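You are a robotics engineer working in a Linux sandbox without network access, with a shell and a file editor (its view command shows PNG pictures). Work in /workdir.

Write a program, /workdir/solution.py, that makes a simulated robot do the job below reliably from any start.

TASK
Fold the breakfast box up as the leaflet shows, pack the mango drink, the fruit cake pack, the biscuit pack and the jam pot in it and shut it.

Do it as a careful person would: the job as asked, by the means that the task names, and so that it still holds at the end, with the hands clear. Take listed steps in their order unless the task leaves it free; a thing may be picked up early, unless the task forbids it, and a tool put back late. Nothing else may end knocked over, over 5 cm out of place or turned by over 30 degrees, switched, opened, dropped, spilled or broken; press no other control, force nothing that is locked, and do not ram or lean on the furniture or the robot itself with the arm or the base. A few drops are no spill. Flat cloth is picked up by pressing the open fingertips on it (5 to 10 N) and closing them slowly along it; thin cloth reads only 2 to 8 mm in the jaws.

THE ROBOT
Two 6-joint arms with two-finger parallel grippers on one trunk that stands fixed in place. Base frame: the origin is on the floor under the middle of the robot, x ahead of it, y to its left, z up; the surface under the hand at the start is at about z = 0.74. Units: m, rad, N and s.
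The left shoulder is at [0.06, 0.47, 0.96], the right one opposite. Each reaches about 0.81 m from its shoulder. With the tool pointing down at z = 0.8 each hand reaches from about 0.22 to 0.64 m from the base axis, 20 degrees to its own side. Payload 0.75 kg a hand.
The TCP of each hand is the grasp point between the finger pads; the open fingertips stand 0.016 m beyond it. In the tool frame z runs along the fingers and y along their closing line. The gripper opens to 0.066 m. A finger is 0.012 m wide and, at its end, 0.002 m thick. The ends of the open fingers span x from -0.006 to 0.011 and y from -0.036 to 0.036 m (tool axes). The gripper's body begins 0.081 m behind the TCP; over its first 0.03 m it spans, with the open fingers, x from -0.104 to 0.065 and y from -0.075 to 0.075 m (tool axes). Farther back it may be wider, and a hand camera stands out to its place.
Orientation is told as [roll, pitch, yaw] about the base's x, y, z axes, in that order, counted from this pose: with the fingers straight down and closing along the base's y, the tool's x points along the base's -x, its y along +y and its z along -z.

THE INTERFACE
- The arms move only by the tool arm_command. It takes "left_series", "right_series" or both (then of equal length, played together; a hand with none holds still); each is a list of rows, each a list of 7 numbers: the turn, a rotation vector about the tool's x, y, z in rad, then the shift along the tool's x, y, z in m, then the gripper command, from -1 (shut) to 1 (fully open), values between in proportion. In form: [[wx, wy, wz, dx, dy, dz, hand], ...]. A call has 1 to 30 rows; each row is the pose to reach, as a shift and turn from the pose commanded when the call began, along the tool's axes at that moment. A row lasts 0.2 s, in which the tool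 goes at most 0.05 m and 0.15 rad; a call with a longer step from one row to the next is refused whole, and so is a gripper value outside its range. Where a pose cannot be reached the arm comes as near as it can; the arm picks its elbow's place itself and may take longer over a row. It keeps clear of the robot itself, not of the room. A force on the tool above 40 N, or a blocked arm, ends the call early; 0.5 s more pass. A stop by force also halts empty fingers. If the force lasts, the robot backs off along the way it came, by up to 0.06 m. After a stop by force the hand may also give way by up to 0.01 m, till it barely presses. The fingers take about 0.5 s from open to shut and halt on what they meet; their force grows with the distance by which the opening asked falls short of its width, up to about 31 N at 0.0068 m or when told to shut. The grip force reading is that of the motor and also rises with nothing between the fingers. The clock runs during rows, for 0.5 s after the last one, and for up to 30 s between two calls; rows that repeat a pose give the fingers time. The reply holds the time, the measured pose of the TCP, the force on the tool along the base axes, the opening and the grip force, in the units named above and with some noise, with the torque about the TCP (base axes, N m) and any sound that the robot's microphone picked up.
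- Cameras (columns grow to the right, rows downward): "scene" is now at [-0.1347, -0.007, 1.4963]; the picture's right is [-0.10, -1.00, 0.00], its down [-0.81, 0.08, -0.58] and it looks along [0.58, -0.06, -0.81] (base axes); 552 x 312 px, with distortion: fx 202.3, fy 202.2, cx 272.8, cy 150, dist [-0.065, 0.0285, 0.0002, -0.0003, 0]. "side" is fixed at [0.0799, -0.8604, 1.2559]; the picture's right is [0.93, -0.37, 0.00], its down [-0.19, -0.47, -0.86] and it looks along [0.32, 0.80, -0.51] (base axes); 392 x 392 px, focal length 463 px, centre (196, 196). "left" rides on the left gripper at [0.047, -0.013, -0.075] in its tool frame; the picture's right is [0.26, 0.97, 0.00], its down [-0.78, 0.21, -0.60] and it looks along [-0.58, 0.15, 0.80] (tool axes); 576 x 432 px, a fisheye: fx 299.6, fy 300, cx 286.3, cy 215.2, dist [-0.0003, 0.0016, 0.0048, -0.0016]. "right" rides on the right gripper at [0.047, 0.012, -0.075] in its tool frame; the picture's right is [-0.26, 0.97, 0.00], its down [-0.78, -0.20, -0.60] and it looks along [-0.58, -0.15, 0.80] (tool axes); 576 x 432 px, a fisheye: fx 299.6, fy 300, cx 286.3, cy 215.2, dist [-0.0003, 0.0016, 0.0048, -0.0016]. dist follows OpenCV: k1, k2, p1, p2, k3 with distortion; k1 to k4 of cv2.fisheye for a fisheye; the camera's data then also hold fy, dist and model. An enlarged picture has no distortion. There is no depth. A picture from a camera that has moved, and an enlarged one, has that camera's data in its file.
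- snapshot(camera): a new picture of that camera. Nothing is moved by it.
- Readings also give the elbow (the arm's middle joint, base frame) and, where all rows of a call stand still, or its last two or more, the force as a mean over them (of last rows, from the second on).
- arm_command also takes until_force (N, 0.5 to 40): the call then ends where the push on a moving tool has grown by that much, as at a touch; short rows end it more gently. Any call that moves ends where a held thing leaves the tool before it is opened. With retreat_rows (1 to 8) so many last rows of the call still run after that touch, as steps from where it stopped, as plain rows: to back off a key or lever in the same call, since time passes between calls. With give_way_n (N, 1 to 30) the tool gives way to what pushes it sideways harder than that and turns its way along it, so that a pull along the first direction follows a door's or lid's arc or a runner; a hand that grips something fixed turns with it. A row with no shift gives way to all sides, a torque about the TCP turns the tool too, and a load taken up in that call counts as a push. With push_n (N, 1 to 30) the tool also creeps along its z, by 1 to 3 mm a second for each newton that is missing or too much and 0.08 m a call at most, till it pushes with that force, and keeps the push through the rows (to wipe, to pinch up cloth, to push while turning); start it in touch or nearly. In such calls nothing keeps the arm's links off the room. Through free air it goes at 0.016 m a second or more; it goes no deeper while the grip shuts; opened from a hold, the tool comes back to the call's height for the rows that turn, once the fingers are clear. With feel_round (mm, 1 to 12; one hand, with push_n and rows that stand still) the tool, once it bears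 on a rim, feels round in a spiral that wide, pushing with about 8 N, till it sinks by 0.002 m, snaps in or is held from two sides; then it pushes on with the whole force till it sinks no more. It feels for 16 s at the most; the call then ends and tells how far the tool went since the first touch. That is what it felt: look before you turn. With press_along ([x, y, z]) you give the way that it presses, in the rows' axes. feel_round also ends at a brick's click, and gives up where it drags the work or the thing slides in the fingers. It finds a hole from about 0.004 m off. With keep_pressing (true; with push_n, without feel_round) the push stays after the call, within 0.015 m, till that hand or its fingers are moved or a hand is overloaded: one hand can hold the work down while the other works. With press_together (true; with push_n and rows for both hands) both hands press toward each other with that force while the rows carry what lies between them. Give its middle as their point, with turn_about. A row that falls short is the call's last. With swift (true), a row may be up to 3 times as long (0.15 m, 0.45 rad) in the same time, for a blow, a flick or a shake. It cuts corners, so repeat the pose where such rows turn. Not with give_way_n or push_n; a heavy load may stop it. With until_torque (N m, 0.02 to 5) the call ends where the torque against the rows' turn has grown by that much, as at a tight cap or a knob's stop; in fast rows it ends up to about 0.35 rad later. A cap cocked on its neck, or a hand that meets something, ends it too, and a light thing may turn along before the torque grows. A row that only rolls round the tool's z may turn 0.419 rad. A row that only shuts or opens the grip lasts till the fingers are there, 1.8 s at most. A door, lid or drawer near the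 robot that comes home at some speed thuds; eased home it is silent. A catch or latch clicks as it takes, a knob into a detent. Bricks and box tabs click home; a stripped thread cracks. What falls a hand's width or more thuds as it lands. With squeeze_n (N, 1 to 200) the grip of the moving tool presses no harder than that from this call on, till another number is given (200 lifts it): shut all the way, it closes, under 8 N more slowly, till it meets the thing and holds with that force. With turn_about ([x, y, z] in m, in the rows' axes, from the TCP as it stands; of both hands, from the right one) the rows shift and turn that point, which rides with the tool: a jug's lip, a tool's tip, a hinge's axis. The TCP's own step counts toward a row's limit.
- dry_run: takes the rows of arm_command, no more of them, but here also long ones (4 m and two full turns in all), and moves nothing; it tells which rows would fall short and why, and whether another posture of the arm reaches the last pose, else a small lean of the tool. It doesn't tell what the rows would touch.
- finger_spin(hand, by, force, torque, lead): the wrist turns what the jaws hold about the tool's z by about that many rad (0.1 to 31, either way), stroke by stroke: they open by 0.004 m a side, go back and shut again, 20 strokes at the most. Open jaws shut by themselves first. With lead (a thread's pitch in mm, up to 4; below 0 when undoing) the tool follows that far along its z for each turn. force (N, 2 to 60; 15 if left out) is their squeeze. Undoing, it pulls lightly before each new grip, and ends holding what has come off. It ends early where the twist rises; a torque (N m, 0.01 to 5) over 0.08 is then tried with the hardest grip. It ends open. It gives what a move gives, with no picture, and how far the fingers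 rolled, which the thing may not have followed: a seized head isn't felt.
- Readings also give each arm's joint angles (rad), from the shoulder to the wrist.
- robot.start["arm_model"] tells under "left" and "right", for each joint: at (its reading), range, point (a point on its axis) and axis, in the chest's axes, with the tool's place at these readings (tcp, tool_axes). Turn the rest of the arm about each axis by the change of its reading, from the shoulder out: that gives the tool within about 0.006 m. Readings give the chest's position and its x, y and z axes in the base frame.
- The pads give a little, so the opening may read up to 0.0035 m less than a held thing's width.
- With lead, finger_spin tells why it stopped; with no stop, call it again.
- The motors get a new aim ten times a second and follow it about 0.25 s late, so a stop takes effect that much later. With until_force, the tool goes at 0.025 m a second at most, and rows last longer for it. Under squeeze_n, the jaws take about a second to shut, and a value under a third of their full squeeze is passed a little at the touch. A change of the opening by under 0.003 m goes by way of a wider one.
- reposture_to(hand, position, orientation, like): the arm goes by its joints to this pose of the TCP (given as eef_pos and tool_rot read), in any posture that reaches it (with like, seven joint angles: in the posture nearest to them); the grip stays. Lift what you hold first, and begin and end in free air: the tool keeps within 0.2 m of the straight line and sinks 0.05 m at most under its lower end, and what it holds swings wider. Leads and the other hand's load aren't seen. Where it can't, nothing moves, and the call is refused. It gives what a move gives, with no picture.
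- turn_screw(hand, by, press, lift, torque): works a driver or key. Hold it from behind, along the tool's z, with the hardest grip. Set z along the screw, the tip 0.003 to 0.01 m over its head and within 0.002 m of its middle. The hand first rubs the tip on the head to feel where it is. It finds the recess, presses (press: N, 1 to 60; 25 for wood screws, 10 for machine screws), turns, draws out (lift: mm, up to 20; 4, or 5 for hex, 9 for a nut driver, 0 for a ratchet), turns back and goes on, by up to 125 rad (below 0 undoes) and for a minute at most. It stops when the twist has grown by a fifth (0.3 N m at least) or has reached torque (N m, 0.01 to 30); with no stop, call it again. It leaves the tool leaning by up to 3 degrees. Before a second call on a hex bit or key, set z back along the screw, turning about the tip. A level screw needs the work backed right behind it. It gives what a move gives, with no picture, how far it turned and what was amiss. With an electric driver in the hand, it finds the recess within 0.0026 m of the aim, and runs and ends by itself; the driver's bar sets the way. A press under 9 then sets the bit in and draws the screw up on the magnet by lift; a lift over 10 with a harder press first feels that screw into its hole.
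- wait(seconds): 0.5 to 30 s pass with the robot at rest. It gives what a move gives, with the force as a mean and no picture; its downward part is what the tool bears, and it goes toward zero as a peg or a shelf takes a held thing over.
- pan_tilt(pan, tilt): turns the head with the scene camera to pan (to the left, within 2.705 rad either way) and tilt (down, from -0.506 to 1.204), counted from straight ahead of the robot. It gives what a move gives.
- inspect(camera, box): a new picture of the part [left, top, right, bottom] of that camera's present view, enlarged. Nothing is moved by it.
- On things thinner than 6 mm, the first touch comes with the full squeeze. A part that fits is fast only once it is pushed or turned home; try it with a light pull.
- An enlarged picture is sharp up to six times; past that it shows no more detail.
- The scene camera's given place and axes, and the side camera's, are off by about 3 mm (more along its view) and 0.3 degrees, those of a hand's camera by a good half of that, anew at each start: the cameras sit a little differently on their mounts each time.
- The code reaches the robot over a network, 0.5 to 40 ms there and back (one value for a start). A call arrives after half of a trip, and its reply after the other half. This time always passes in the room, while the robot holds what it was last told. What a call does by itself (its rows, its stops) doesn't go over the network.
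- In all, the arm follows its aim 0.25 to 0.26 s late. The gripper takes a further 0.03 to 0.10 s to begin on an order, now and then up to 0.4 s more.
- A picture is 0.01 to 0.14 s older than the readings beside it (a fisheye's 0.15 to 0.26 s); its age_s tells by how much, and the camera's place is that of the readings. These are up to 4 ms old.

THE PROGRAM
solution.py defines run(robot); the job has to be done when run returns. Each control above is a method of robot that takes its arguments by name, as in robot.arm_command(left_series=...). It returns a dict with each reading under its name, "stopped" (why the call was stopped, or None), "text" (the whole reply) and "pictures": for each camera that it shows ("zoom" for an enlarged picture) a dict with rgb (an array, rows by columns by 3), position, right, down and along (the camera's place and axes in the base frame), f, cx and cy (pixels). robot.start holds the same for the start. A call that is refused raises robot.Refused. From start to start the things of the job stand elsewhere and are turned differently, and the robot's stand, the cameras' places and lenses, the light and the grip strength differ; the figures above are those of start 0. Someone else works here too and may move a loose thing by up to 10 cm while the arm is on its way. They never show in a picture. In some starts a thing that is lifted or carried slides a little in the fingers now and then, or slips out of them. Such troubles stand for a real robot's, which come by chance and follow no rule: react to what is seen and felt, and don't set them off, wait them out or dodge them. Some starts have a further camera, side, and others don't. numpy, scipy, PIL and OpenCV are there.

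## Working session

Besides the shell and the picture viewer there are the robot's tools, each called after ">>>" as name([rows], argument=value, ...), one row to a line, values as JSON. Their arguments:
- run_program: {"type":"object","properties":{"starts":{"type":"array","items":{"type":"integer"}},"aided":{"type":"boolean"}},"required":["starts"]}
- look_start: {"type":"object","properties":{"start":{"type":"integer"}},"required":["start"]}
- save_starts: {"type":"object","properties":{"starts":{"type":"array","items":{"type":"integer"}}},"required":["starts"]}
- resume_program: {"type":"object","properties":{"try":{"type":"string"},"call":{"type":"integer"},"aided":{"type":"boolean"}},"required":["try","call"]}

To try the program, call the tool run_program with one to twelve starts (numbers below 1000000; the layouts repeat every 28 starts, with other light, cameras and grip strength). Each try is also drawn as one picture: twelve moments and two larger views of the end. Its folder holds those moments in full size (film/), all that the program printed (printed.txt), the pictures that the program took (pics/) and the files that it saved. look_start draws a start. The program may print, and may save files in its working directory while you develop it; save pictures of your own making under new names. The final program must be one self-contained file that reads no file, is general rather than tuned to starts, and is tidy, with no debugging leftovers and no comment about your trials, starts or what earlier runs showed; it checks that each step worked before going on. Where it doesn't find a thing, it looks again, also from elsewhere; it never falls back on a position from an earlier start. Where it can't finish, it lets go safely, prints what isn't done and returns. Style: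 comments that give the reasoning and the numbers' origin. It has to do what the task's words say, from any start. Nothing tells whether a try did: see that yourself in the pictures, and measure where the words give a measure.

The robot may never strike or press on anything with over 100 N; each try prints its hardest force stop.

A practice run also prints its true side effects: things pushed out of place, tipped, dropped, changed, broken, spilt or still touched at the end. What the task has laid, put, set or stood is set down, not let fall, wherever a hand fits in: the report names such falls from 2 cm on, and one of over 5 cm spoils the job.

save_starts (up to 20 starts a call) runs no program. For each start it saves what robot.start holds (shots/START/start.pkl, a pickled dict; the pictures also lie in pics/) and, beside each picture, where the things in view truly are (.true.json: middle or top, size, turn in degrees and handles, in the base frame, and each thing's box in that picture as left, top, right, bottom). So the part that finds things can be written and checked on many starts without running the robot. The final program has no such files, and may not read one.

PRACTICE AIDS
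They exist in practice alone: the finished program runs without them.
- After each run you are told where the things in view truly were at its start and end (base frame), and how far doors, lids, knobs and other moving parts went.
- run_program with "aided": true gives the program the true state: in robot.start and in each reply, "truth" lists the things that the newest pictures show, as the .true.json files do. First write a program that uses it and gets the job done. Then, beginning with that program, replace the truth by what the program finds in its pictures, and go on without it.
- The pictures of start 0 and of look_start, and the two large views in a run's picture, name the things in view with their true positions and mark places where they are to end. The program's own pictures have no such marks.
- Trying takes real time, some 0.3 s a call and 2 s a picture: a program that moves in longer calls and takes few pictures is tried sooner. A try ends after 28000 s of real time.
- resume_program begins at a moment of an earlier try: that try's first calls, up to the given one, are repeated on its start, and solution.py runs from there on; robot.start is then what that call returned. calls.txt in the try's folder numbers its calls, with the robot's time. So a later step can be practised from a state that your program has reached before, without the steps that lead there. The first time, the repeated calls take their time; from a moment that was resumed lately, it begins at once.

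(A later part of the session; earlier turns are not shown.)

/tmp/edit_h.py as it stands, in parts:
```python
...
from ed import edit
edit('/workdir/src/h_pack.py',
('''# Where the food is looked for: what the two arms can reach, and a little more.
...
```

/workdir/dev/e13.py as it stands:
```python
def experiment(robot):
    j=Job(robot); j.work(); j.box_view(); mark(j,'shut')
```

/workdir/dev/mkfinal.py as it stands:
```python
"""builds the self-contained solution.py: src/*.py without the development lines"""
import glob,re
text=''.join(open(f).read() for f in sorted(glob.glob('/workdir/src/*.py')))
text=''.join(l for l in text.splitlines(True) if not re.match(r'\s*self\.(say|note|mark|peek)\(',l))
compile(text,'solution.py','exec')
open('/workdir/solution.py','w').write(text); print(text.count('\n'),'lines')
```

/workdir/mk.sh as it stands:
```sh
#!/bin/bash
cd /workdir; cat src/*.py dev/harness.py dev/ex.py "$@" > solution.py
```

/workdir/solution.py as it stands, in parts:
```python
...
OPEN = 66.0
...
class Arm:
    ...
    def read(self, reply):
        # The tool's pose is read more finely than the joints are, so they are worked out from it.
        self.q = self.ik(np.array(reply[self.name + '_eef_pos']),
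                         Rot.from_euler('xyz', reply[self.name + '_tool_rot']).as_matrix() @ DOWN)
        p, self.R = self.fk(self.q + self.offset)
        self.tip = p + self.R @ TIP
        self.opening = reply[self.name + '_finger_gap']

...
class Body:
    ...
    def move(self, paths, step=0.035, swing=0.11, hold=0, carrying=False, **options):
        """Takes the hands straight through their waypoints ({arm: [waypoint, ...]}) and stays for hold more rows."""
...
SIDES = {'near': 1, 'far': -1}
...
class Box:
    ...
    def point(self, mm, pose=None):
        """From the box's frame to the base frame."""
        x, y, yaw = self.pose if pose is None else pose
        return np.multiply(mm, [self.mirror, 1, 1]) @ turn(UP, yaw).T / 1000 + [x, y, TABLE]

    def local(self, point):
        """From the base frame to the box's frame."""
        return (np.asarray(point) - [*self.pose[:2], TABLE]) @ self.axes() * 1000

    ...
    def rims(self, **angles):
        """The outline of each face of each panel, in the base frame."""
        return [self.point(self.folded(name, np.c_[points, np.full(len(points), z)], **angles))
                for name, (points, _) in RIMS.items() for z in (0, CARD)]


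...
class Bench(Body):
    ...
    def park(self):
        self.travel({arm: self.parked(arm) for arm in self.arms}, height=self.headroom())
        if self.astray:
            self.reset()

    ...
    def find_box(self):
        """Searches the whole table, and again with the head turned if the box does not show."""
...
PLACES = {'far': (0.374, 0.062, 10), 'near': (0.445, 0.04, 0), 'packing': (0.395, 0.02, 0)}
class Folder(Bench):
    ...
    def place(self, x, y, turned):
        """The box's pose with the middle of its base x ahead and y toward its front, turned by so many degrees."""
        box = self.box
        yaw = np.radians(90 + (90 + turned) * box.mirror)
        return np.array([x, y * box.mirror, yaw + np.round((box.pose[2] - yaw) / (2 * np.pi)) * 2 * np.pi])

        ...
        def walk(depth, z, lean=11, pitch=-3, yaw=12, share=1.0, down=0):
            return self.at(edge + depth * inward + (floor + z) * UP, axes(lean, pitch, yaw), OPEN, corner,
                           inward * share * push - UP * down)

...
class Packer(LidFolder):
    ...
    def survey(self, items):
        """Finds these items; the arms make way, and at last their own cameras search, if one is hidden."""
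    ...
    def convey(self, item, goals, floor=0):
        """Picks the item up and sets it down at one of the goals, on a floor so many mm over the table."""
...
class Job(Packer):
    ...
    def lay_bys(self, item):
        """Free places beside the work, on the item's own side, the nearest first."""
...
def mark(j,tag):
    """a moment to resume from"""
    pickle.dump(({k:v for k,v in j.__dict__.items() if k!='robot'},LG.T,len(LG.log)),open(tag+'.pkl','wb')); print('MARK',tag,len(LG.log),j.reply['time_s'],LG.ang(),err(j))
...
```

```bash
cd /workdir && sed -i "s#edit('/workdir/src#edit('src#" /tmp/edit_h.py && python3 /tmp/edit_h.py && cat > src/i_job.py <<'EOF'


# -------------------------------------------------------------------------------------------------------- the job

class Job(Packer):
    """Takes the steps in their order and repeats one that fails."""

    # How many of the steps are done.
    done = 0

    def in_the_way(self, item):
        """Whether the item lies where the hands fold, or within 25 mm of the way of the sliding blank."""
        box, outline = self.box, item.outline()[:, :2]
        x, y = (outline * [1, box.mirror]).T
        rim = box.local(np.concatenate(box.rims()[::2]))[::3]
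        swept = np.concatenate([box.point(rim, pose) for pose in np.linspace(box.pose, self.place(*PLACES['near']), 6)])
        return (((x < 0.56) & (-0.375 < y) & (y < 0.295)).any()
                or np.linalg.norm(swept[:, None, :2] - outline, axis=2).min() < 0.025)

    def set_aside(self, item):
        if self.tries:
            self.survey(self.items)
        if self.in_the_way(item):
            self.convey(item, self.lay_bys(item))

    def let_go(self):
        """Stops pushing, opens the fingers a little, draws them out along themselves and parks the hands."""
        paths = {}
        for arm in self.arms:
            tip, R, gap = arm.tip, arm.aim[1], min(arm.opening + 0.02, OPEN / 1000)
            paths[arm] = [(tip, R, arm.gap), (tip, R, gap), (tip, R, gap), (tip - 0.04 * R[:, 2], R, gap)]
        self.move(paths, step=0.015, squeeze_n=200)
        self.park()

    def attempt(self, step, *args, limit=6):
        """Tries a step till it works; where a hand keeps running into something, more tries would only do harm."""
        self.force_stops = 0
        for self.tries in range(limit):
            try:
                if self.tries:
                    self.let_go()
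                    self.find_box()
                step(*args)
                return
            # A fit that breaks down on a bad picture raises ValueError.
            except (Failed, ValueError) as failure:
                if self.tries == limit - 1 or self.force_stops >= 3:
                    raise
                print(f'Trying again: {failure}.')

    def steps(self):
        """The job in the leaflet's order: what each step achieves, its method and its arguments."""
        steps = [('finding the blank', self.calibrate), ('finding the food', self.take_stock)]
        steps += [('making room', self.set_aside, item) for item in self.items]
        steps += [('folding the sides', self.fold_side, side) for side in ('near', 'far')]
        steps += [('folding the ears', self.fold_ears, side) for side in ('far', 'near')]
        steps += [('folding the front', self.fold_front), ('rolling the front', self.roll_front),
                  ('locking the front', self.seat_tabs), ('raising the lid', self.raise_lid)]
        steps += [('folding the wings', self.fold_wing, side) for side in SIDES]
        steps += [('folding the flap', self.fold_flap), ('setting the box out', self.set_out),
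                  ('finding the food', self.take_stock)]
        steps += [(f'packing the {item.name}', self.stow, item) for item in self.items]
        return steps + [('checking the contents', self.count_in), ('shutting the lid', self.shut_lid)]

    def work(self):
        for _, step, *args in self.steps()[self.done:]:
            self.attempt(step, *args)
            self.done += 1
            self.mark(f'{step.__name__}{self.done}')

    def give_up(self, failure):
        left = dict.fromkeys(step[0] for step in self.steps()[self.done:])
        print(f'Giving up: {failure}. Not done: {", ".join(left)}.')
        try:
            self.let_go()
        except Failed as stop:
            print(f'The hands are not parked: {stop}.')
EOF
python3 dev/mkfinal.py; awk 'length>120{print FILENAME": "FNR": "length}' solution.py
cat > dev/lint.py <<'EOF'
"""unused names in solution.py"""
import ast,re,collections,builtins
src=open('/workdir/solution.py').read(); tree=ast.parse(src)
loads=collections.Counter(n.id for n in ast.walk(tree) if isinstance(n,ast.Name) and isinstance(n.ctx,ast.Load))
attrs=collections.Counter(n.attr for n in ast.walk(tree) if isinstance(n,ast.Attribute) and isinstance(n.ctx,ast.Load))
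defined=set(dir(builtins))
for n in ast.walk(tree):
    if isinstance(n,(ast.FunctionDef,ast.ClassDef)):
        defined.add(n.name)
        if not loads[n.name] and not attrs[n.name] and n.name not in('run','__init__'): print('unused def',n.name)
    if isinstance(n,ast.arg): defined.add(n.arg)
    if isinstance(n,ast.alias): defined.add(n.asname or n.name)
    if isinstance(n,ast.ExceptHandler) and n.name: defined.add(n.name)
    if isinstance(n,ast.Name) and isinstance(n.ctx,ast.Store):
        defined.add(n.id)
        if not loads[n.id] and n.id!='_': print('unused name',n.id,n.lineno)
    if isinstance(n,ast.Attribute) and isinstance(n.ctx,ast.Store) and not attrs[n.attr]: print('unused attr',n.attr)
    if isinstance(n,ast.FunctionDef):
        L={m.id for m in ast.walk(n) if isinstance(m,ast.Name) and isinstance(m.ctx,ast.Load)}
        S={m.id for m in ast.walk(n) if isinstance(m,ast.Name) and isinstance(m.ctx,ast.Store)}|{a.arg for a in n.args.args}
        for v in S-L-{'_','self'}: print('unused local',n.name,v)
print('undefined',set(loads)-defined)
EOF
python3 dev/lint.py; ./mk.sh dev/e13.py; for l in 0 2 17; do CL=6 python3 dev/fake.py $l 2>&1 | tail -12 | cut -c1-200; done; cp -r src keep/src_067
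```

```text
1772 lines
unused local calibrate values
undefined set()
0 | sim time | 581.7 | lines | 413
    send:284<play:249<roll_front:1168 hands -5 rrail/lcam
    send:284<play:249<roll_front:1170 hands -2 rrail/lcam
2 | sim time | 574.3 | lines | 411
    send:284<play:249<bring:1638 leaflet -1 rbracket
    send:284<play:249<roll_front:1168 hands -5 rrail/lcam
    send:284<play:249<roll_front:1170 hands -2 rrail/lcam
17 | sim time | 599.8 | lines | 425
    send:284<play:249<roll_front:1168 hands -5 rrail/lcam
    send:284<play:249<roll_front:1170 hands -2 rrail/lcam
```

>>> run_program(starts=[72,73,74,75,76,77,78,79,80,81,82,83], aided=true)

```text
start 72: the program ran to its end; ended at 680 s after 390 calls; force stops 0; side effects: none; picture: runs/067_start72/film.png
truly, at the start (base frame, m): breakfast box middle [0.397, 0.087, 0.741], turned 174.0 degrees; mango drink middle [0.37, 0.353, 0.756], turned -118.0 degrees; breakfast box inside top [0.397, 0.085, 0.743], turned 174.0 degrees; fruit cake pack middle [0.502, 0.369, 0.756], turned -169.0 degrees; biscuit pack middle [0.487, -0.417, 0.753], turned 118.0 degrees; jam pot middle [0.295, -0.455, 0.757], turned 159.0 degrees; breakfast box lid middle [0.375, -0.142, 0.741], turned to 0.0 degrees (shut 90.0, open 0.0); breakfast box right lid wing middle [0.263, -0.134, 0.741], turned to 0.0 degrees (shut 90.0, open 0.0); breakfast box right side middle [0.276, 0.099, 0.741], turned to 0.0 degrees (shut 90.0, open 0.0); breakfast box lid flap middle [0.364, -0.249, 0.741], turned to 0.0 degrees (shut 90.0, open 0.0); breakfast box back wall middle [0.386, -0.03, 0.741], turned to -0.0 degrees (shut 90.0, open 0.0); breakfast box right back ear middle [0.265, -0.018, 0.741], turned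 to 0.0 degrees (shut 90.0, open 0.0); breakfast box right front ear middle [0.288, 0.215, 0.741], turned to -0.0 degrees (shut 90.0, open 0.0); breakfast box left lid wing middle [0.486, -0.156, 0.741], turned to 0.0 degrees (shut 90.0, open 0.0); breakfast box front wall middle [0.409, 0.203, 0.741], turned to -0.0 degrees (shut 90.0, open 0.0); breakfast box left back ear middle [0.507, -0.042, 0.741], turned to 0.0 degrees (shut 90.0, open 0.0)
truly, at the end (base frame, m): breakfast box middle [0.394, 0.031, 0.741], turned -179.0 degrees; mango drink middle [0.432, 0.058, 0.759], turned 92.0 degrees; breakfast box inside top [0.394, 0.029, 0.743], turned -179.0 degrees; fruit cake pack middle [0.353, 0.055, 0.759], turned 91.0 degrees; biscuit pack middle [0.36, -0.021, 0.756], turned 0.0 degrees; jam pot middle [0.434, -0.029, 0.76], turned 33.0 degrees; breakfast box wall top middle [0.392, 0.119, 0.792], turned to 94.4 degrees (shut 90.0, open 0.0); breakfast box back wall middle [0.396, -0.062, 0.767], turned to 87.6 degrees (shut 90.0, open 0.0); breakfast box front wall middle [0.392, 0.122, 0.767], turned to 89.5 degrees (shut 90.0, open 0.0); breakfast box inner wall middle [0.392, 0.115, 0.767], turned to 84.8 degrees (shut 90.0, open 0.0); breakfast box lid flap middle [0.392, 0.111, 0.765], turned to 85.2 degrees (shut 90.0, open 0.0); breakfast box right back ear middle [0.328, -0.06, 0.767], turned to 89.5 degrees (shut 90.0, open 0.0); breakfast box left front ear middle [0.459, 0.121, 0.767], turned to 89.6 degrees (shut 90.0, open 0.0); breakfast box right front ear middle [0.325, 0.117, 0.767], turned to 89.6 degrees (shut 90.0, open 0.0); breakfast box left back ear middle [0.464, -0.056, 0.767], turned to 89.5 degrees (shut 90.0, open 0.0); breakfast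 box lid middle [0.394, 0.023, 0.789], turned to 94.5 degrees (shut 90.0, open 0.0)
truly, parts that move: breakfast box lid turns from 90 (shut) to 0 (open) degrees: 0 at the start, -2.8 to 94.5 on the way, 94.5 at the end; breakfast box right lid wing turns from 90 (shut) to 0 (open) degrees: 0 at the start, -0.1 to 154.9 on the way, 90.5 at the end; breakfast box right side turns from 90 (shut) to 0 (open) degrees: 0 at the start, 0 to 133.5 on the way, 89.7 at the end; breakfast box lid flap turns from 90 (shut) to 0 (open) degrees: 0 at the start, -28 to 108 on the way, 85.2 at the end; breakfast box back wall turns from 90 (shut) to 0 (open) degrees: -0 at the start, -2.2 to 90.5 on the way, 87.6 at the end; breakfast box right back ear turns from 90 (shut) to 0 (open) degrees: 0 at the start, -0.2 to 161.5 on the way, 89.5 at the end; breakfast box right front ear turns from 90 (shut) to 0 (open) degrees: -0 at the start, -0 to 149.8 on the way, 89.6 at the end; breakfast box left lid wing turns from 90 (shut) to 0 (open) degrees: 0 at the start, -0.2 to 152.5 on the way, 89.3 at the end

start 73: the program ran to its end; ended at 749 s after 427 calls; force stops 0; side effects: none; picture: runs/067_start73/film.png
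truly, at the start (base frame, m): breakfast box middle [0.455, 0.008, 0.741], turned -172.0 degrees; mango drink middle [0.4, 0.467, 0.756], turned 131.0 degrees; breakfast box inside top [0.455, 0.007, 0.743], turned -172.0 degrees; fruit cake pack middle [0.436, 0.339, 0.756], turned 52.0 degrees; biscuit pack middle [0.304, -0.38, 0.753], turned -111.0 degrees; jam pot middle [0.308, -0.238, 0.757], turned -98.0 degrees; breakfast box right back ear middle [0.351, -0.124, 0.741], turned to 0.0 degrees (shut 90.0, open 0.0); breakfast box right side middle [0.334, -0.009, 0.741], turned to 0.0 degrees (shut 90.0, open 0.0); breakfast box back wall middle [0.472, -0.108, 0.741], turned to -0.0 degrees (shut 90.0, open 0.0); breakfast box right lid wing middle [0.377, -0.238, 0.741], turned to 0.0 degrees (shut 90.0, open 0.0); breakfast box inner wall middle [0.431, 0.181, 0.741], turned to -0.0 degrees (shut 90.0, open 0.0); breakfast box wall top middle [0.435, 0.153, 0.741], turned to -0.0 degrees (shut 90.0, open 0.0); breakfast box front wall middle [0.439, 0.124, 0.741], turned to -0.0 degrees (shut 90.0, open 0.0); breakfast box right front ear middle [0.318, 0.108, 0.741], turned to -0.0 degrees (shut 90.0, open 0.0); breakfast box lid middle [0.487, -0.219, 0.741], turned to 0.0 degrees (shut 90.0, open 0.0); breakfast box left front ear middle [0.56, 0.142, 0.741], turned to -0.0 degrees (shut 90.0, open 0.0)
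truly, at the end (base frame, m): breakfast box middle [0.388, 0.024, 0.741], turned -179.0 degrees; mango drink middle [0.429, 0.046, 0.759], turned -89.0 degrees; breakfast box inside top [0.388, 0.022, 0.743], turned -179.0 degrees; fruit cake pack middle [0.347, 0.044, 0.759], turned -89.0 degrees; biscuit pack middle [0.342, -0.027, 0.756], turned -179.0 degrees; jam pot middle [0.428, -0.033, 0.76], turned -22.0 degrees; breakfast box wall top middle [0.386, 0.112, 0.792], turned to 92.6 degrees (shut 90.0, open 0.0); breakfast box front wall middle [0.386, 0.116, 0.767], turned to 89.5 degrees (shut 90.0, open 0.0); breakfast box back wall middle [0.39, -0.069, 0.767], turned to 87.7 degrees (shut 90.0, open 0.0); breakfast box inner wall middle [0.386, 0.109, 0.767], turned to 86.6 degrees (shut 90.0, open 0.0); breakfast box lid flap middle [0.386, 0.104, 0.765], turned to 85.3 degrees (shut 90.0, open 0.0); breakfast box right front ear middle [0.318, 0.111, 0.767], turned to 89.6 degrees (shut 90.0, open 0.0); breakfast box right back ear middle [0.322, -0.066, 0.767], turned to 89.5 degrees (shut 90.0, open 0.0); breakfast box left front ear middle [0.453, 0.114, 0.767], turned to 89.6 degrees (shut 90.0, open 0.0); breakfast box left back ear middle [0.458, -0.063, 0.767], turned to 89.4 degrees (shut 90.0, open 0.0); breakfast box lid middle [0.388, 0.017, 0.789], turned to 94.5 degrees (shut 90.0, open 0.0)
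truly, parts that move: breakfast box right back ear turns from 90 (shut) to 0 (open) degrees: 0 at the start, -0.1 to 158.4 on the way, 89.5 at the end; breakfast box right side turns from 90 (shut) to 0 (open) degrees: 0 at the start, 0 to 132.6 on the way, 89.5 at the end; breakfast box back wall turns from 90 (shut) to 0 (open) degrees: -0 at the start, -2.1 to 90.5 on the way, 87.7 at the end; breakfast box right lid wing turns from 90 (shut) to 0 (open) degrees: 0 at the start, 0 to 154.4 on the way, 89.8 at the end; breakfast box inner wall turns from 90 (shut) to 0 (open) degrees: -0 at the start, -0.1 to 111 on the way, 86.6 at the end; breakfast box wall top turns from 90 (shut) to 0 (open) degrees: -0 at the start, -0.2 to 97.5 on the way, 92.6 at the end; breakfast box front wall turns from 90 (shut) to 0 (open) degrees: -0 at the start, -0.1 to 90.5 on the way, 89.5 at the end; breakfast box right front ear turns from 90 (shut) to 0 (open) degrees: -0 at the start, -0 to 152.1 on the way, 89.6 at the end

start 74: the program ran to its end; ended at 674 s after 384 calls; force stops 0; side effects: none; picture: runs/067_start74/film.png
truly, at the start (base frame, m): breakfast box middle [0.383, 0.007, 0.741], turned -159.0 degrees; mango drink middle [0.32, 0.414, 0.756], turned -74.0 degrees; breakfast box inside top [0.383, 0.005, 0.743], turned -159.0 degrees; fruit cake pack middle [0.608, 0.31, 0.756], turned -92.0 degrees; biscuit pack middle [0.305, -0.343, 0.753], turned 139.0 degrees; jam pot middle [0.322, -0.481, 0.757], turned 43.0 degrees; breakfast box right lid wing middle [0.361, -0.25, 0.741], turned to 0.0 degrees (shut 90.0, open 0.0); breakfast box front wall middle [0.341, 0.116, 0.741], turned to -0.0 degrees (shut 90.0, open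 0.0); breakfast box wall top middle [0.331, 0.143, 0.741], turned to -0.0 degrees (shut 90.0, open 0.0); breakfast box right back ear middle [0.31, -0.146, 0.741], turned to 0.0 degrees (shut 90.0, open 0.0); breakfast box inner wall middle [0.321, 0.17, 0.741], turned to -0.0 degrees (shut 90.0, open 0.0); breakfast box lid middle [0.464, -0.207, 0.741], turned to 0.0 degrees (shut 90.0, open 0.0); breakfast box back wall middle [0.425, -0.103, 0.741], turned to -0.0 degrees (shut 90.0, open 0.0); breakfast box right front ear middle [0.227, 0.073, 0.741], turned to -0.0 degrees (shut 90.0, open 0.0); breakfast box left front ear middle [0.455, 0.16, 0.741], turned to -0.0 degrees (shut 90.0, open 0.0); breakfast box lid flap middle [0.503, -0.308, 0.741], turned to 0.0 degrees (shut 90.0, open 0.0)
truly, at the end (base frame, m): breakfast box middle [0.392, 0.021, 0.741], turned -178.0 degrees; mango drink middle [0.431, 0.043, 0.759], turned 92.0 degrees; breakfast box inside top [0.392, 0.019, 0.743], turned -178.0 degrees; fruit cake pack middle [0.35, 0.043, 0.759], turned 92.0 degrees; biscuit pack middle [0.359, -0.031, 0.756], turned 1.0 degrees; jam pot middle [0.434, -0.041, 0.76], turned -113.0 degrees; breakfast box wall top middle [0.389, 0.109, 0.792], turned to 92.3 degrees (shut 90.0, open 0.0); breakfast box front wall middle [0.389, 0.112, 0.767], turned to 89.4 degrees (shut 90.0, open 0.0); breakfast box back wall middle [0.395, -0.072, 0.767], turned to 87.6 degrees (shut 90.0, open 0.0); breakfast box inner wall middle [0.389, 0.105, 0.767], turned to 86.9 degrees (shut 90.0, open 0.0); breakfast box lid flap middle [0.389, 0.101, 0.765], turned to 85.3 degrees (shut 90.0, open 0.0); breakfast box right front ear middle [0.322, 0.107, 0.767],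 turned to 89.6 degrees (shut 90.0, open 0.0); breakfast box left front ear middle [0.456, 0.111, 0.767], turned to 89.6 degrees (shut 90.0, open 0.0); breakfast box right back ear middle [0.327, -0.07, 0.767], turned to 89.5 degrees (shut 90.0, open 0.0); breakfast box left back ear middle [0.463, -0.066, 0.767], turned to 89.5 degrees (shut 90.0, open 0.0); breakfast box lid middle [0.392, 0.013, 0.789], turned to 94.4 degrees (shut 90.0, open 0.0)
truly, parts that move: breakfast box right lid wing turns from 90 (shut) to 0 (open) degrees: 0 at the start, 0 to 154.3 on the way, 90.2 at the end; breakfast box front wall turns from 90 (shut) to 0 (open) degrees: -0 at the start, -0.1 to 90.6 on the way, 89.4 at the end; breakfast box wall top turns from 90 (shut) to 0 (open) degrees: -0 at the start, -1 to 99.1 on the way, 92.3 at the end; breakfast box right back ear turns from 90 (shut) to 0 (open) degrees: 0 at the start, -0.6 to 158.8 on the way, 89.5 at the end; breakfast box inner wall turns from 90 (shut) to 0 (open) degrees: -0 at the start, -0.1 to 111.9 on the way, 86.9 at the end; breakfast box lid turns from 90 (shut) to 0 (open) degrees: 0 at the start, -2.7 to 94.4 on the way, 94.4 at the end; breakfast box back wall turns from 90 (shut) to 0 (open) degrees: -0 at the start, -2.2 to 90.5 on the way, 87.6 at the end; breakfast box right front ear turns from 90 (shut) to 0 (open) degrees: -0 at the start, -0.7 to 153.2 on the way, 89.6 at the end

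start 75: the program ran to its end; ended at 691 s after 401 calls; force stops 0; side effects: none; picture: runs/067_start75/film.png
truly, at the start (base frame, m): breakfast box middle [0.455, -0.007, 0.741], turned -167.0 degrees; mango drink middle [0.356, 0.326, 0.756], turned 119.0 degrees; breakfast box inside top [0.456, -0.009, 0.743], turned -167.0 degrees; fruit cake pack middle [0.482, 0.325, 0.756], turned 132.0 degrees; biscuit pack middle [0.567, -0.435, 0.753], turned -116.0 degrees; jam pot middle [0.35, -0.287, 0.757], turned -117.0 degrees; breakfast box right back ear middle [0.364, -0.149, 0.741], turned to 0.0 degrees (shut 90.0, open 0.0); breakfast box right side middle [0.337, -0.036, 0.741], turned to 0.0 degrees (shut 90.0, open 0.0); breakfast box right front ear middle [0.309, 0.079, 0.741], turned to -0.0 degrees (shut 90.0, open 0.0); breakfast box wall top middle [0.421, 0.135, 0.741], turned to -0.0 degrees (shut 90.0, open 0.0); breakfast box inner wall middle [0.415, 0.163, 0.741], turned to -0.0 degrees (shut 90.0, open 0.0); breakfast box front wall middle [0.428, 0.107, 0.741], turned to -0.0 degrees (shut 90.0, open 0.0); breakfast box right lid wing middle [0.401, -0.259, 0.741], turned to 0.0 degrees (shut 90.0, open 0.0); breakfast box back wall middle [0.483, -0.121, 0.741], turned to -0.0 degrees (shut 90.0, open 0.0); breakfast box lid middle [0.509, -0.23, 0.741], turned to 0.0 degrees (shut 90.0, open 0.0); breakfast box left front ear middle [0.547, 0.136, 0.741], turned to -0.0 degrees (shut 90.0, open 0.0)
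truly, at the end (base frame, m): breakfast box middle [0.389, 0.017, 0.741], turned -180.0 degrees; mango drink middle [0.426, 0.04, 0.759], turned -90.0 degrees; breakfast box inside top [0.389, 0.015, 0.743], turned -180.0 degrees; fruit cake pack middle [0.347, 0.033, 0.759], turned 90.0 degrees; biscuit pack middle [0.353, -0.035, 0.756], turned 179.0 degrees; jam pot middle [0.43, -0.047, 0.76], turned 18.0 degrees; breakfast box wall top middle [0.388, 0.105, 0.792], turned to 92.9 degrees (shut 90.0, open 0.0); breakfast box front wall middle [0.388, 0.108, 0.767], turned to 89.5 degrees (shut 90.0, open 0.0); breakfast box back wall middle [0.389, -0.076, 0.767], turned to 87.6 degrees (shut 90.0, open 0.0); breakfast box inner wall middle [0.388, 0.101, 0.767], turned to 86.3 degrees (shut 90.0, open 0.0); breakfast box lid flap middle [0.388, 0.097, 0.766], turned to 85.5 degrees (shut 90.0, open 0.0); breakfast box left front ear middle [0.456, 0.105, 0.767], turned to 89.6 degrees (shut 90.0, open 0.0); breakfast box right front ear middle [0.321, 0.105, 0.767], turned to 89.6 degrees (shut 90.0, open 0.0); breakfast box right back ear middle [0.321, -0.072, 0.767], turned to 89.4 degrees (shut 90.0, open 0.0); breakfast box left back ear middle [0.457, -0.072, 0.767], turned to 89.4 degrees (shut 90.0, open 0.0); breakfast box lid middle [0.389, 0.01, 0.79], turned to 94.2 degrees (shut 90.0, open 0.0)
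truly, parts that move: breakfast box right back ear turns from 90 (shut) to 0 (open) degrees: 0 at the start, -0.2 to 157.7 on the way, 89.4 at the end; breakfast box right side turns from 90 (shut) to 0 (open) degrees: 0 at the start, 0 to 134 on the way, 89.5 at the end; breakfast box right front ear turns from 90 (shut) to 0 (open) degrees: -0 at the start, -0.1 to 150 on the way, 89.6 at the end; breakfast box wall top turns from 90 (shut) to 0 (open) degrees: -0 at the start, -0.4 to 98.3 on the way, 92.9 at the end; breakfast box inner wall turns from 90 (shut) to 0 (open) degrees: -0 at the start, -0.2 to 111.2 on the way, 86.3 at the end; breakfast box front wall turns from 90 (shut) to 0 (open) degrees: -0 at the start, -0.1 to 90.8 on the way, 89.5 at the end; breakfast box right lid wing turns from 90 (shut) to 0 (open) degrees: 0 at the start, -0.1 to 153.4 on the way, 89.7 at the end; breakfast box back wall turns from 90 (shut) to 0 (open) degrees: -0 at the start, -2.2 to 90.5 on the way, 87.6 at the end

start 76: the program ran to its end; ended at 680 s after 393 calls; force stops 0; side effects: none; picture: runs/067_start76/film.png
truly, at the start (base frame, m): breakfast box middle [0.436, 0.033, 0.741], turned -175.0 degrees; mango drink middle [0.348, 0.32, 0.756], turned -20.0 degrees; breakfast box inside top [0.437, 0.031, 0.743], turned -175.0 degrees; fruit cake pack middle [0.458, 0.301, 0.756], turned 39.0 degrees; biscuit pack middle [0.368, -0.412, 0.753], turned -47.0 degrees; jam pot middle [0.588, -0.349, 0.757], turned -81.0 degrees; breakfast box right front ear middle [0.305, 0.14, 0.741], turned to -0.0 degrees (shut 90.0, open 0.0); breakfast box right side middle [0.315, 0.023, 0.741], turned to 0.0 degrees (shut 90.0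, open 0.0); breakfast box front wall middle [0.427, 0.15, 0.741], turned to -0.0 degrees (shut 90.0, open 0.0); breakfast box wall top middle [0.424, 0.179, 0.741], turned to -0.0 degrees (shut 90.0, open 0.0); breakfast box inner wall middle [0.422, 0.207, 0.741], turned to -0.0 degrees (shut 90.0, open 0.0); breakfast box right back ear middle [0.325, -0.093, 0.741], turned to 0.0 degrees (shut 90.0, open 0.0); breakfast box back wall middle [0.446, -0.084, 0.741], turned to -0.0 degrees (shut 90.0, open 0.0); breakfast box left front ear middle [0.548, 0.16, 0.741], turned to -0.0 degrees (shut 90.0, open 0.0); breakfast box left side middle [0.558, 0.043, 0.741], turned to 0.0 degrees (shut 90.0, open 0.0); breakfast box right lid wing middle [0.344, -0.208, 0.741], turned to 0.0 degrees (shut 90.0, open 0.0)
truly, at the end (base frame, m): breakfast box middle [0.389, 0.021, 0.741], turned -179.0 degrees; mango drink middle [0.427, 0.044, 0.759], turned 91.0 degrees; breakfast box inside top [0.389, 0.019, 0.743], turned -179.0 degrees; fruit cake pack middle [0.347, 0.039, 0.759], turned 91.0 degrees; biscuit pack middle [0.354, -0.032, 0.756], turned 1.0 degrees; jam pot middle [0.429, -0.035, 0.76], turned -59.0 degrees; breakfast box wall top middle [0.387, 0.109, 0.792], turned to 94.3 degrees (shut 90.0, open 0.0); breakfast box front wall middle [0.387, 0.113, 0.767], turned to 89.5 degrees (shut 90.0, open 0.0); breakfast box back wall middle [0.391, -0.072, 0.767], turned to 87.6 degrees (shut 90.0, open 0.0); breakfast box inner wall middle [0.387, 0.106, 0.767], turned to 84.9 degrees (shut 90.0, open 0.0); breakfast box lid flap middle [0.387, 0.101, 0.765], turned to 85.2 degrees (shut 90.0, open 0.0); breakfast box right front ear middle [0.319, 0.108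, 0.767], turned to 89.6 degrees (shut 90.0, open 0.0); breakfast box left front ear middle [0.453, 0.111, 0.766], turned to 89.6 degrees (shut 90.0, open 0.0); breakfast box right back ear middle [0.323, -0.069, 0.767], turned to 89.5 degrees (shut 90.0, open 0.0); breakfast box left back ear middle [0.459, -0.066, 0.766], turned to 89.5 degrees (shut 90.0, open 0.0); breakfast box lid middle [0.389, 0.014, 0.789], turned to 94.5 degrees (shut 90.0, open 0.0)
truly, parts that move: breakfast box right front ear turns from 90 (shut) to 0 (open) degrees: -0 at the start, -0.5 to 153.1 on the way, 89.6 at the end; breakfast box right side turns from 90 (shut) to 0 (open) degrees: 0 at the start, 0 to 134.2 on the way, 89.7 at the end; breakfast box front wall turns from 90 (shut) to 0 (open) degrees: -0 at the start, -0.1 to 90.4 on the way, 89.5 at the end; breakfast box wall top turns from 90 (shut) to 0 (open) degrees: -0 at the start, -0.2 to 101.4 on the way, 94.3 at the end; breakfast box inner wall turns from 90 (shut) to 0 (open) degrees: -0 at the start, -0 to 110.1 on the way, 84.9 at the end; breakfast box right back ear turns from 90 (shut) to 0 (open) degrees: 0 at the start, -0.5 to 158.5 on the way, 89.5 at the end; breakfast box back wall turns from 90 (shut) to 0 (open) degrees: -0 at the start, -2.2 to 90.5 on the way, 87.6 at the end; breakfast box left front ear turns from 90 (shut) to 0 (open) degrees: -0 at the start, -0.5 to 145.9 on the way, 89.6 at the end

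start 77: the program ran to its end; ended at 672 s after 391 calls; force stops 0; side effects: none; picture: runs/067_start77/film.png
truly, at the start (base frame, m): breakfast box middle [0.359, 0.076, 0.741], turned 156.0 degrees; mango drink middle [0.538, 0.295, 0.756], turned -150.0 degrees; breakfast box inside top [0.358, 0.075, 0.743], turned 156.0 degrees; fruit cake pack middle [0.257, 0.447, 0.756], turned -75.0 degrees; biscuit pack middle [0.248, -0.397, 0.753], turned 84.0 degrees; jam pot middle [0.44, -0.406, 0.757], turned 129.0 degrees; breakfast box left lid wing middle [0.367, -0.182, 0.741], turned to 0.0 degrees (shut 90.0, open 0.0); breakfast box left back ear middle [0.423, -0.08, 0.741], turned to 0.0 degrees (shut 90.0, open 0.0); breakfast box lid middle [0.266, -0.133, 0.741], turned to 0.0 degrees (shut 90.0, open 0.0); breakfast box lid flap middle [0.223, -0.232, 0.741], turned to 0.0 degrees (shut 90.0, open 0.0); breakfast box back wall middle [0.311, -0.031, 0.741], turned to -0.0 degrees (shut 90.0, open 0.0); breakfast box left side middle [0.471, 0.027, 0.741], turned to 0.0 degrees (shut 90.0, open 0.0); breakfast box right front ear middle [0.295, 0.233, 0.741], turned to -0.0 degrees (shut 90.0, open 0.0); breakfast box right lid wing middle [0.162, -0.091, 0.741], turned to 0.0 degrees (shut 90.0, open 0.0); breakfast box right side middle [0.247, 0.126, 0.741], turned to 0.0 degrees (shut 90.0, open 0.0); breakfast box front wall middle [0.406, 0.184, 0.741], turned to -0.0 degrees (shut 90.0, open 0.0)
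truly, at the end (base frame, m): breakfast box middle [0.391, 0.025, 0.741], turned -178.0 degrees; mango drink middle [0.427, 0.055, 0.759], turned 92.0 degrees; breakfast box inside top [0.392, 0.023, 0.743], turned -178.0 degrees; fruit cake pack middle [0.35, 0.05, 0.759], turned -88.0 degrees; biscuit pack middle [0.358, -0.027, 0.756], turned -178.0 degrees; jam pot middle [0.432, -0.032, 0.76], turned -87.0 degrees; breakfast box wall top middle [0.388, 0.114, 0.792], turned to 94.1 degrees (shut 90.0, open 0.0); breakfast box back wall middle [0.395, -0.067, 0.767], turned to 87.6 degrees (shut 90.0, open 0.0); breakfast box front wall middle [0.388, 0.117, 0.767], turned to 89.5 degrees (shut 90.0, open 0.0); breakfast box inner wall middle [0.388, 0.11, 0.767], turned to 85.1 degrees (shut 90.0, open 0.0); breakfast box lid flap middle [0.389, 0.105, 0.765], turned to 85.2 degrees (shut 90.0, open 0.0); breakfast box right front ear middle [0.321, 0.111, 0.767], turned to 89.6 degrees (shut 90.0, open 0.0); breakfast box right back ear middle [0.327, -0.066, 0.767], turned to 89.5 degrees (shut 90.0, open 0.0); breakfast box left front ear middle [0.455, 0.116, 0.767], turned to 89.6 degrees (shut 90.0, open 0.0); breakfast box left back ear middle [0.462, -0.061, 0.766], turned to 89.5 degrees (shut 90.0, open 0.0); breakfast box lid middle [0.392, 0.018, 0.789], turned to 94.5 degrees (shut 90.0, open 0.0)
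truly, parts that move: breakfast box left lid wing turns from 90 (shut) to 0 (open) degrees: 0 at the start, -0.2 to 151.2 on the way, 89.2 at the end; breakfast box left back ear turns from 90 (shut) to 0 (open) degrees: 0 at the start, -0.6 to 155.1 on the way, 89.5 at the end; breakfast box lid turns from 90 (shut) to 0 (open) degrees: 0 at the start, -2.6 to 94.5 on the way, 94.5 at the end; breakfast box lid flap turns from 90 (shut) to 0 (open) degrees: 0 at the start, -30.9 to 107.5 on the way, 85.2 at the end; breakfast box back wall turns from 90 (shut) to 0 (open) degrees: -0 at the start, -2.2 to 90.5 on the way, 87.6 at the end; breakfast box left side turns from 90 (shut) to 0 (open) degrees: 0 at the start, 0 to 134.5 on the way, 91 at the end; breakfast box right front ear turns from 90 (shut) to 0 (open) degrees: -0 at the start, -0 to 152.3 on the way, 89.6 at the end; breakfast box right lid wing turns from 90 (shut) to 0 (open) degrees: 0 at the start, -0.3 to 154.2 on the way, 89.9 at the end

start 78: the program ran to its end; ended at 694 s after 394 calls; force stops 0; side effects: none; picture: runs/067_start78/film.png
truly, at the start (base frame, m): breakfast box middle [0.475, 0.011, 0.741], turned -165.0 degrees; mango drink middle [0.427, 0.418, 0.756], turned 159.0 degrees; breakfast box inside top [0.475, 0.009, 0.743], turned -165.0 degrees; fruit cake pack middle [0.603, 0.287, 0.756], turned -10.0 degrees; biscuit pack middle [0.396, -0.352, 0.753], turned 174.0 degrees; jam pot middle [0.537, -0.379, 0.757], turned -176.0 degrees; breakfast box right back ear middle [0.386, -0.133, 0.741], turned to 0.0 degrees (shut 90.0, open 0.0); breakfast box right lid wing middle [0.424, -0.242, 0.741], turned to 0.0 degrees (shut 90.0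, open 0.0); breakfast box lid middle [0.532, -0.211, 0.741], turned to 0.0 degrees (shut 90.0, open 0.0); breakfast box back wall middle [0.504, -0.102, 0.741], turned to -0.0 degrees (shut 90.0, open 0.0); breakfast box right side middle [0.356, -0.02, 0.741], turned to 0.0 degrees (shut 90.0, open 0.0); breakfast box right front ear middle [0.327, 0.094, 0.741], turned to -0.0 degrees (shut 90.0, open 0.0); breakfast box lid flap middle [0.559, -0.315, 0.741], turned to 0.0 degrees (shut 90.0, open 0.0); breakfast box inner wall middle [0.431, 0.18, 0.741], turned to 0.0 degrees (shut 90.0, open 0.0); breakfast box wall top middle [0.438, 0.153, 0.741], turned to -0.0 degrees (shut 90.0, open 0.0); breakfast box front wall middle [0.445, 0.125, 0.741], turned to -0.0 degrees (shut 90.0, open 0.0)
truly, at the end (base frame, m): breakfast box middle [0.392, 0.024, 0.741], turned -178.0 degrees; mango drink middle [0.431, 0.05, 0.759], turned -88.0 degrees; breakfast box inside top [0.392, 0.023, 0.743], turned -178.0 degrees; fruit cake pack middle [0.35, 0.044, 0.759], turned -89.0 degrees; biscuit pack middle [0.356, -0.028, 0.756], turned -178.0 degrees; jam pot middle [0.431, -0.032, 0.76], turned 126.0 degrees; breakfast box wall top middle [0.39, 0.113, 0.792], turned to 92.5 degrees (shut 90.0, open 0.0); breakfast box front wall middle [0.39, 0.116, 0.767], turned to 89.5 degrees (shut 90.0, open 0.0); breakfast box back wall middle [0.395, -0.068, 0.767], turned to 87.6 degrees (shut 90.0, open 0.0); breakfast box inner wall middle [0.39, 0.109, 0.767], turned to 86.7 degrees (shut 90.0, open 0.0); breakfast box lid flap middle [0.39, 0.104, 0.766], turned to 85.5 degrees (shut 90.0, open 0.0); breakfast box right front ear middle [0.322, 0.111, 0.767], turned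 to 89.6 degrees (shut 90.0, open 0.0); breakfast box left front ear middle [0.457, 0.114, 0.767], turned to 89.6 degrees (shut 90.0, open 0.0); breakfast box right back ear middle [0.326, -0.066, 0.767], turned to 89.4 degrees (shut 90.0, open 0.0); breakfast box left back ear middle [0.463, -0.062, 0.767], turned to 89.5 degrees (shut 90.0, open 0.0); breakfast box lid middle [0.392, 0.017, 0.79], turned to 94.2 degrees (shut 90.0, open 0.0)
truly, parts that move: breakfast box right back ear turns from 90 (shut) to 0 (open) degrees: 0 at the start, -1.7 to 158.5 on the way, 89.4 at the end; breakfast box right lid wing turns from 90 (shut) to 0 (open) degrees: 0 at the start, 0 to 153.7 on the way, 89.6 at the end; breakfast box lid turns from 90 (shut) to 0 (open) degrees: 0 at the start, -2.7 to 94.2 on the way, 94.2 at the end; breakfast box back wall turns from 90 (shut) to 0 (open) degrees: -0 at the start, -2.2 to 90.5 on the way, 87.6 at the end; breakfast box right side turns from 90 (shut) to 0 (open) degrees: 0 at the start, 0 to 135.2 on the way, 89.5 at the end; breakfast box right front ear turns from 90 (shut) to 0 (open) degrees: -0 at the start, -1.8 to 151.7 on the way, 89.6 at the end; breakfast box lid flap turns from 90 (shut) to 0 (open) degrees: 0 at the start, -31 to 107.3 on the way, 85.5 at the end; breakfast box inner wall turns from 90 (shut) to 0 (open) degrees: 0 at the start, -1.7 to 111.4 on the way, 86.7 at the end

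start 79: the program ran to its end; ended at 699 s after 402 calls; force stops 0; side effects: none; picture: runs/067_start79/film.png
truly, at the start (base frame, m): breakfast box middle [0.378, 0.037, 0.741], turned -172.0 degrees; mango drink middle [0.522, 0.314, 0.756], turned -151.0 degrees; breakfast box inside top [0.378, 0.036, 0.743], turned -172.0 degrees; fruit cake pack middle [0.329, 0.363, 0.756], turned 50.0 degrees; biscuit pack middle [0.521, -0.378, 0.753], turned -3.0 degrees; jam pot middle [0.291, -0.318, 0.757], turned -26.0 degrees; breakfast box wall top middle [0.359, 0.182, 0.741], turned to -0.0 degrees (shut 90.0, open 0.0); breakfast box front wall middle [0.362, 0.154, 0.741], turned to -0.0 degrees (shut 90.0, open 0.0); breakfast box inner wall middle [0.355, 0.21, 0.741], turned to -0.0 degrees (shut 90.0, open 0.0); breakfast box right lid wing middle [0.297, -0.208, 0.741], turned to 0.0 degrees (shut 90.0, open 0.0); breakfast box right front ear middle [0.241, 0.138, 0.741], turned to -0.0 degrees (shut 90.0, open 0.0); breakfast box right back ear middle [0.272, -0.094, 0.741], turned to 0.0 degrees (shut 90.0, open 0.0); breakfast box lid middle [0.408, -0.19, 0.741], turned to 0.0 degrees (shut 90.0, open 0.0); breakfast box back wall middle [0.393, -0.079, 0.741], turned to -0.0 degrees (shut 90.0, open 0.0); breakfast box right side middle [0.257, 0.021, 0.741], turned to 0.0 degrees (shut 90.0, open 0.0); breakfast box left front ear middle [0.483, 0.17, 0.741], turned to -0.0 degrees (shut 90.0, open 0.0)
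truly, at the end (base frame, m): breakfast box middle [0.396, 0.027, 0.741], turned -179.0 degrees; mango drink middle [0.436, 0.052, 0.759], turned 91.0 degrees; breakfast box inside top [0.396, 0.025, 0.743], turned -179.0 degrees; fruit cake pack middle [0.355, 0.051, 0.759], turned -89.0 degrees; biscuit pack middle [0.351, -0.024, 0.756], turned -178.0 degrees; jam pot middle [0.436, -0.033, 0.76], turned -99.0 degrees; breakfast box wall top middle [0.394, 0.115, 0.792], turned to 94.1 degrees (shut 90.0, open 0.0); breakfast box front wall middle [0.394, 0.119, 0.767], turned to 89.5 degrees (shut 90.0, open 0.0); breakfast box back wall middle [0.398, -0.066, 0.767], turned to 87.7 degrees (shut 90.0, open 0.0); breakfast box inner wall middle [0.394, 0.111, 0.767], turned to 85.1 degrees (shut 90.0, open 0.0); breakfast box lid flap middle [0.394, 0.107, 0.765], turned to 85.2 degrees (shut 90.0, open 0.0); breakfast box left front ear middle [0.462, 0.117, 0.767], turned to 89.6 degrees (shut 90.0, open 0.0); breakfast box right front ear middle [0.327, 0.114, 0.767], turned to 89.6 degrees (shut 90.0, open 0.0); breakfast box left back ear middle [0.466, -0.06, 0.767], turned to 89.7 degrees (shut 90.0, open 0.0); breakfast box right back ear middle [0.33, -0.063, 0.767], turned to 89.7 degrees (shut 90.0, open 0.0); breakfast box lid middle [0.396, 0.02, 0.789], turned to 94.5 degrees (shut 90.0, open 0.0)
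truly, parts that move: breakfast box wall top turns from 90 (shut) to 0 (open) degrees: -0 at the start, -0.2 to 98.5 on the way, 94.1 at the end; breakfast box front wall turns from 90 (shut) to 0 (open) degrees: -0 at the start, -0.1 to 90.8 on the way, 89.5 at the end; breakfast box inner wall turns from 90 (shut) to 0 (open) degrees: -0 at the start, -0.1 to 116 on the way, 85.1 at the end; breakfast box right lid wing turns from 90 (shut) to 0 (open) degrees: 0 at the start, 0 to 153.8 on the way, 89.7 at the end; breakfast box right front ear turns from 90 (shut) to 0 (open) degrees: -0 at the start, -1.5 to 153.7 on the way, 89.6 at the end; breakfast box right back ear turns from 90 (shut) to 0 (open) degrees: 0 at the start, -1.5 to 160.9 on the way, 89.7 at the end; breakfast box lid turns from 90 (shut) to 0 (open) degrees: 0 at the start, -2.7 to 94.5 on the way, 94.5 at the end; breakfast box back wall turns from 90 (shut) to 0 (open) degrees: -0 at the start, -2.2 to 90.5 on the way, 87.7 at the end

start 80: the program ran to its end; ended at 651 s after 377 calls; force stops 0; side effects: none; picture: runs/067_start80/film.png
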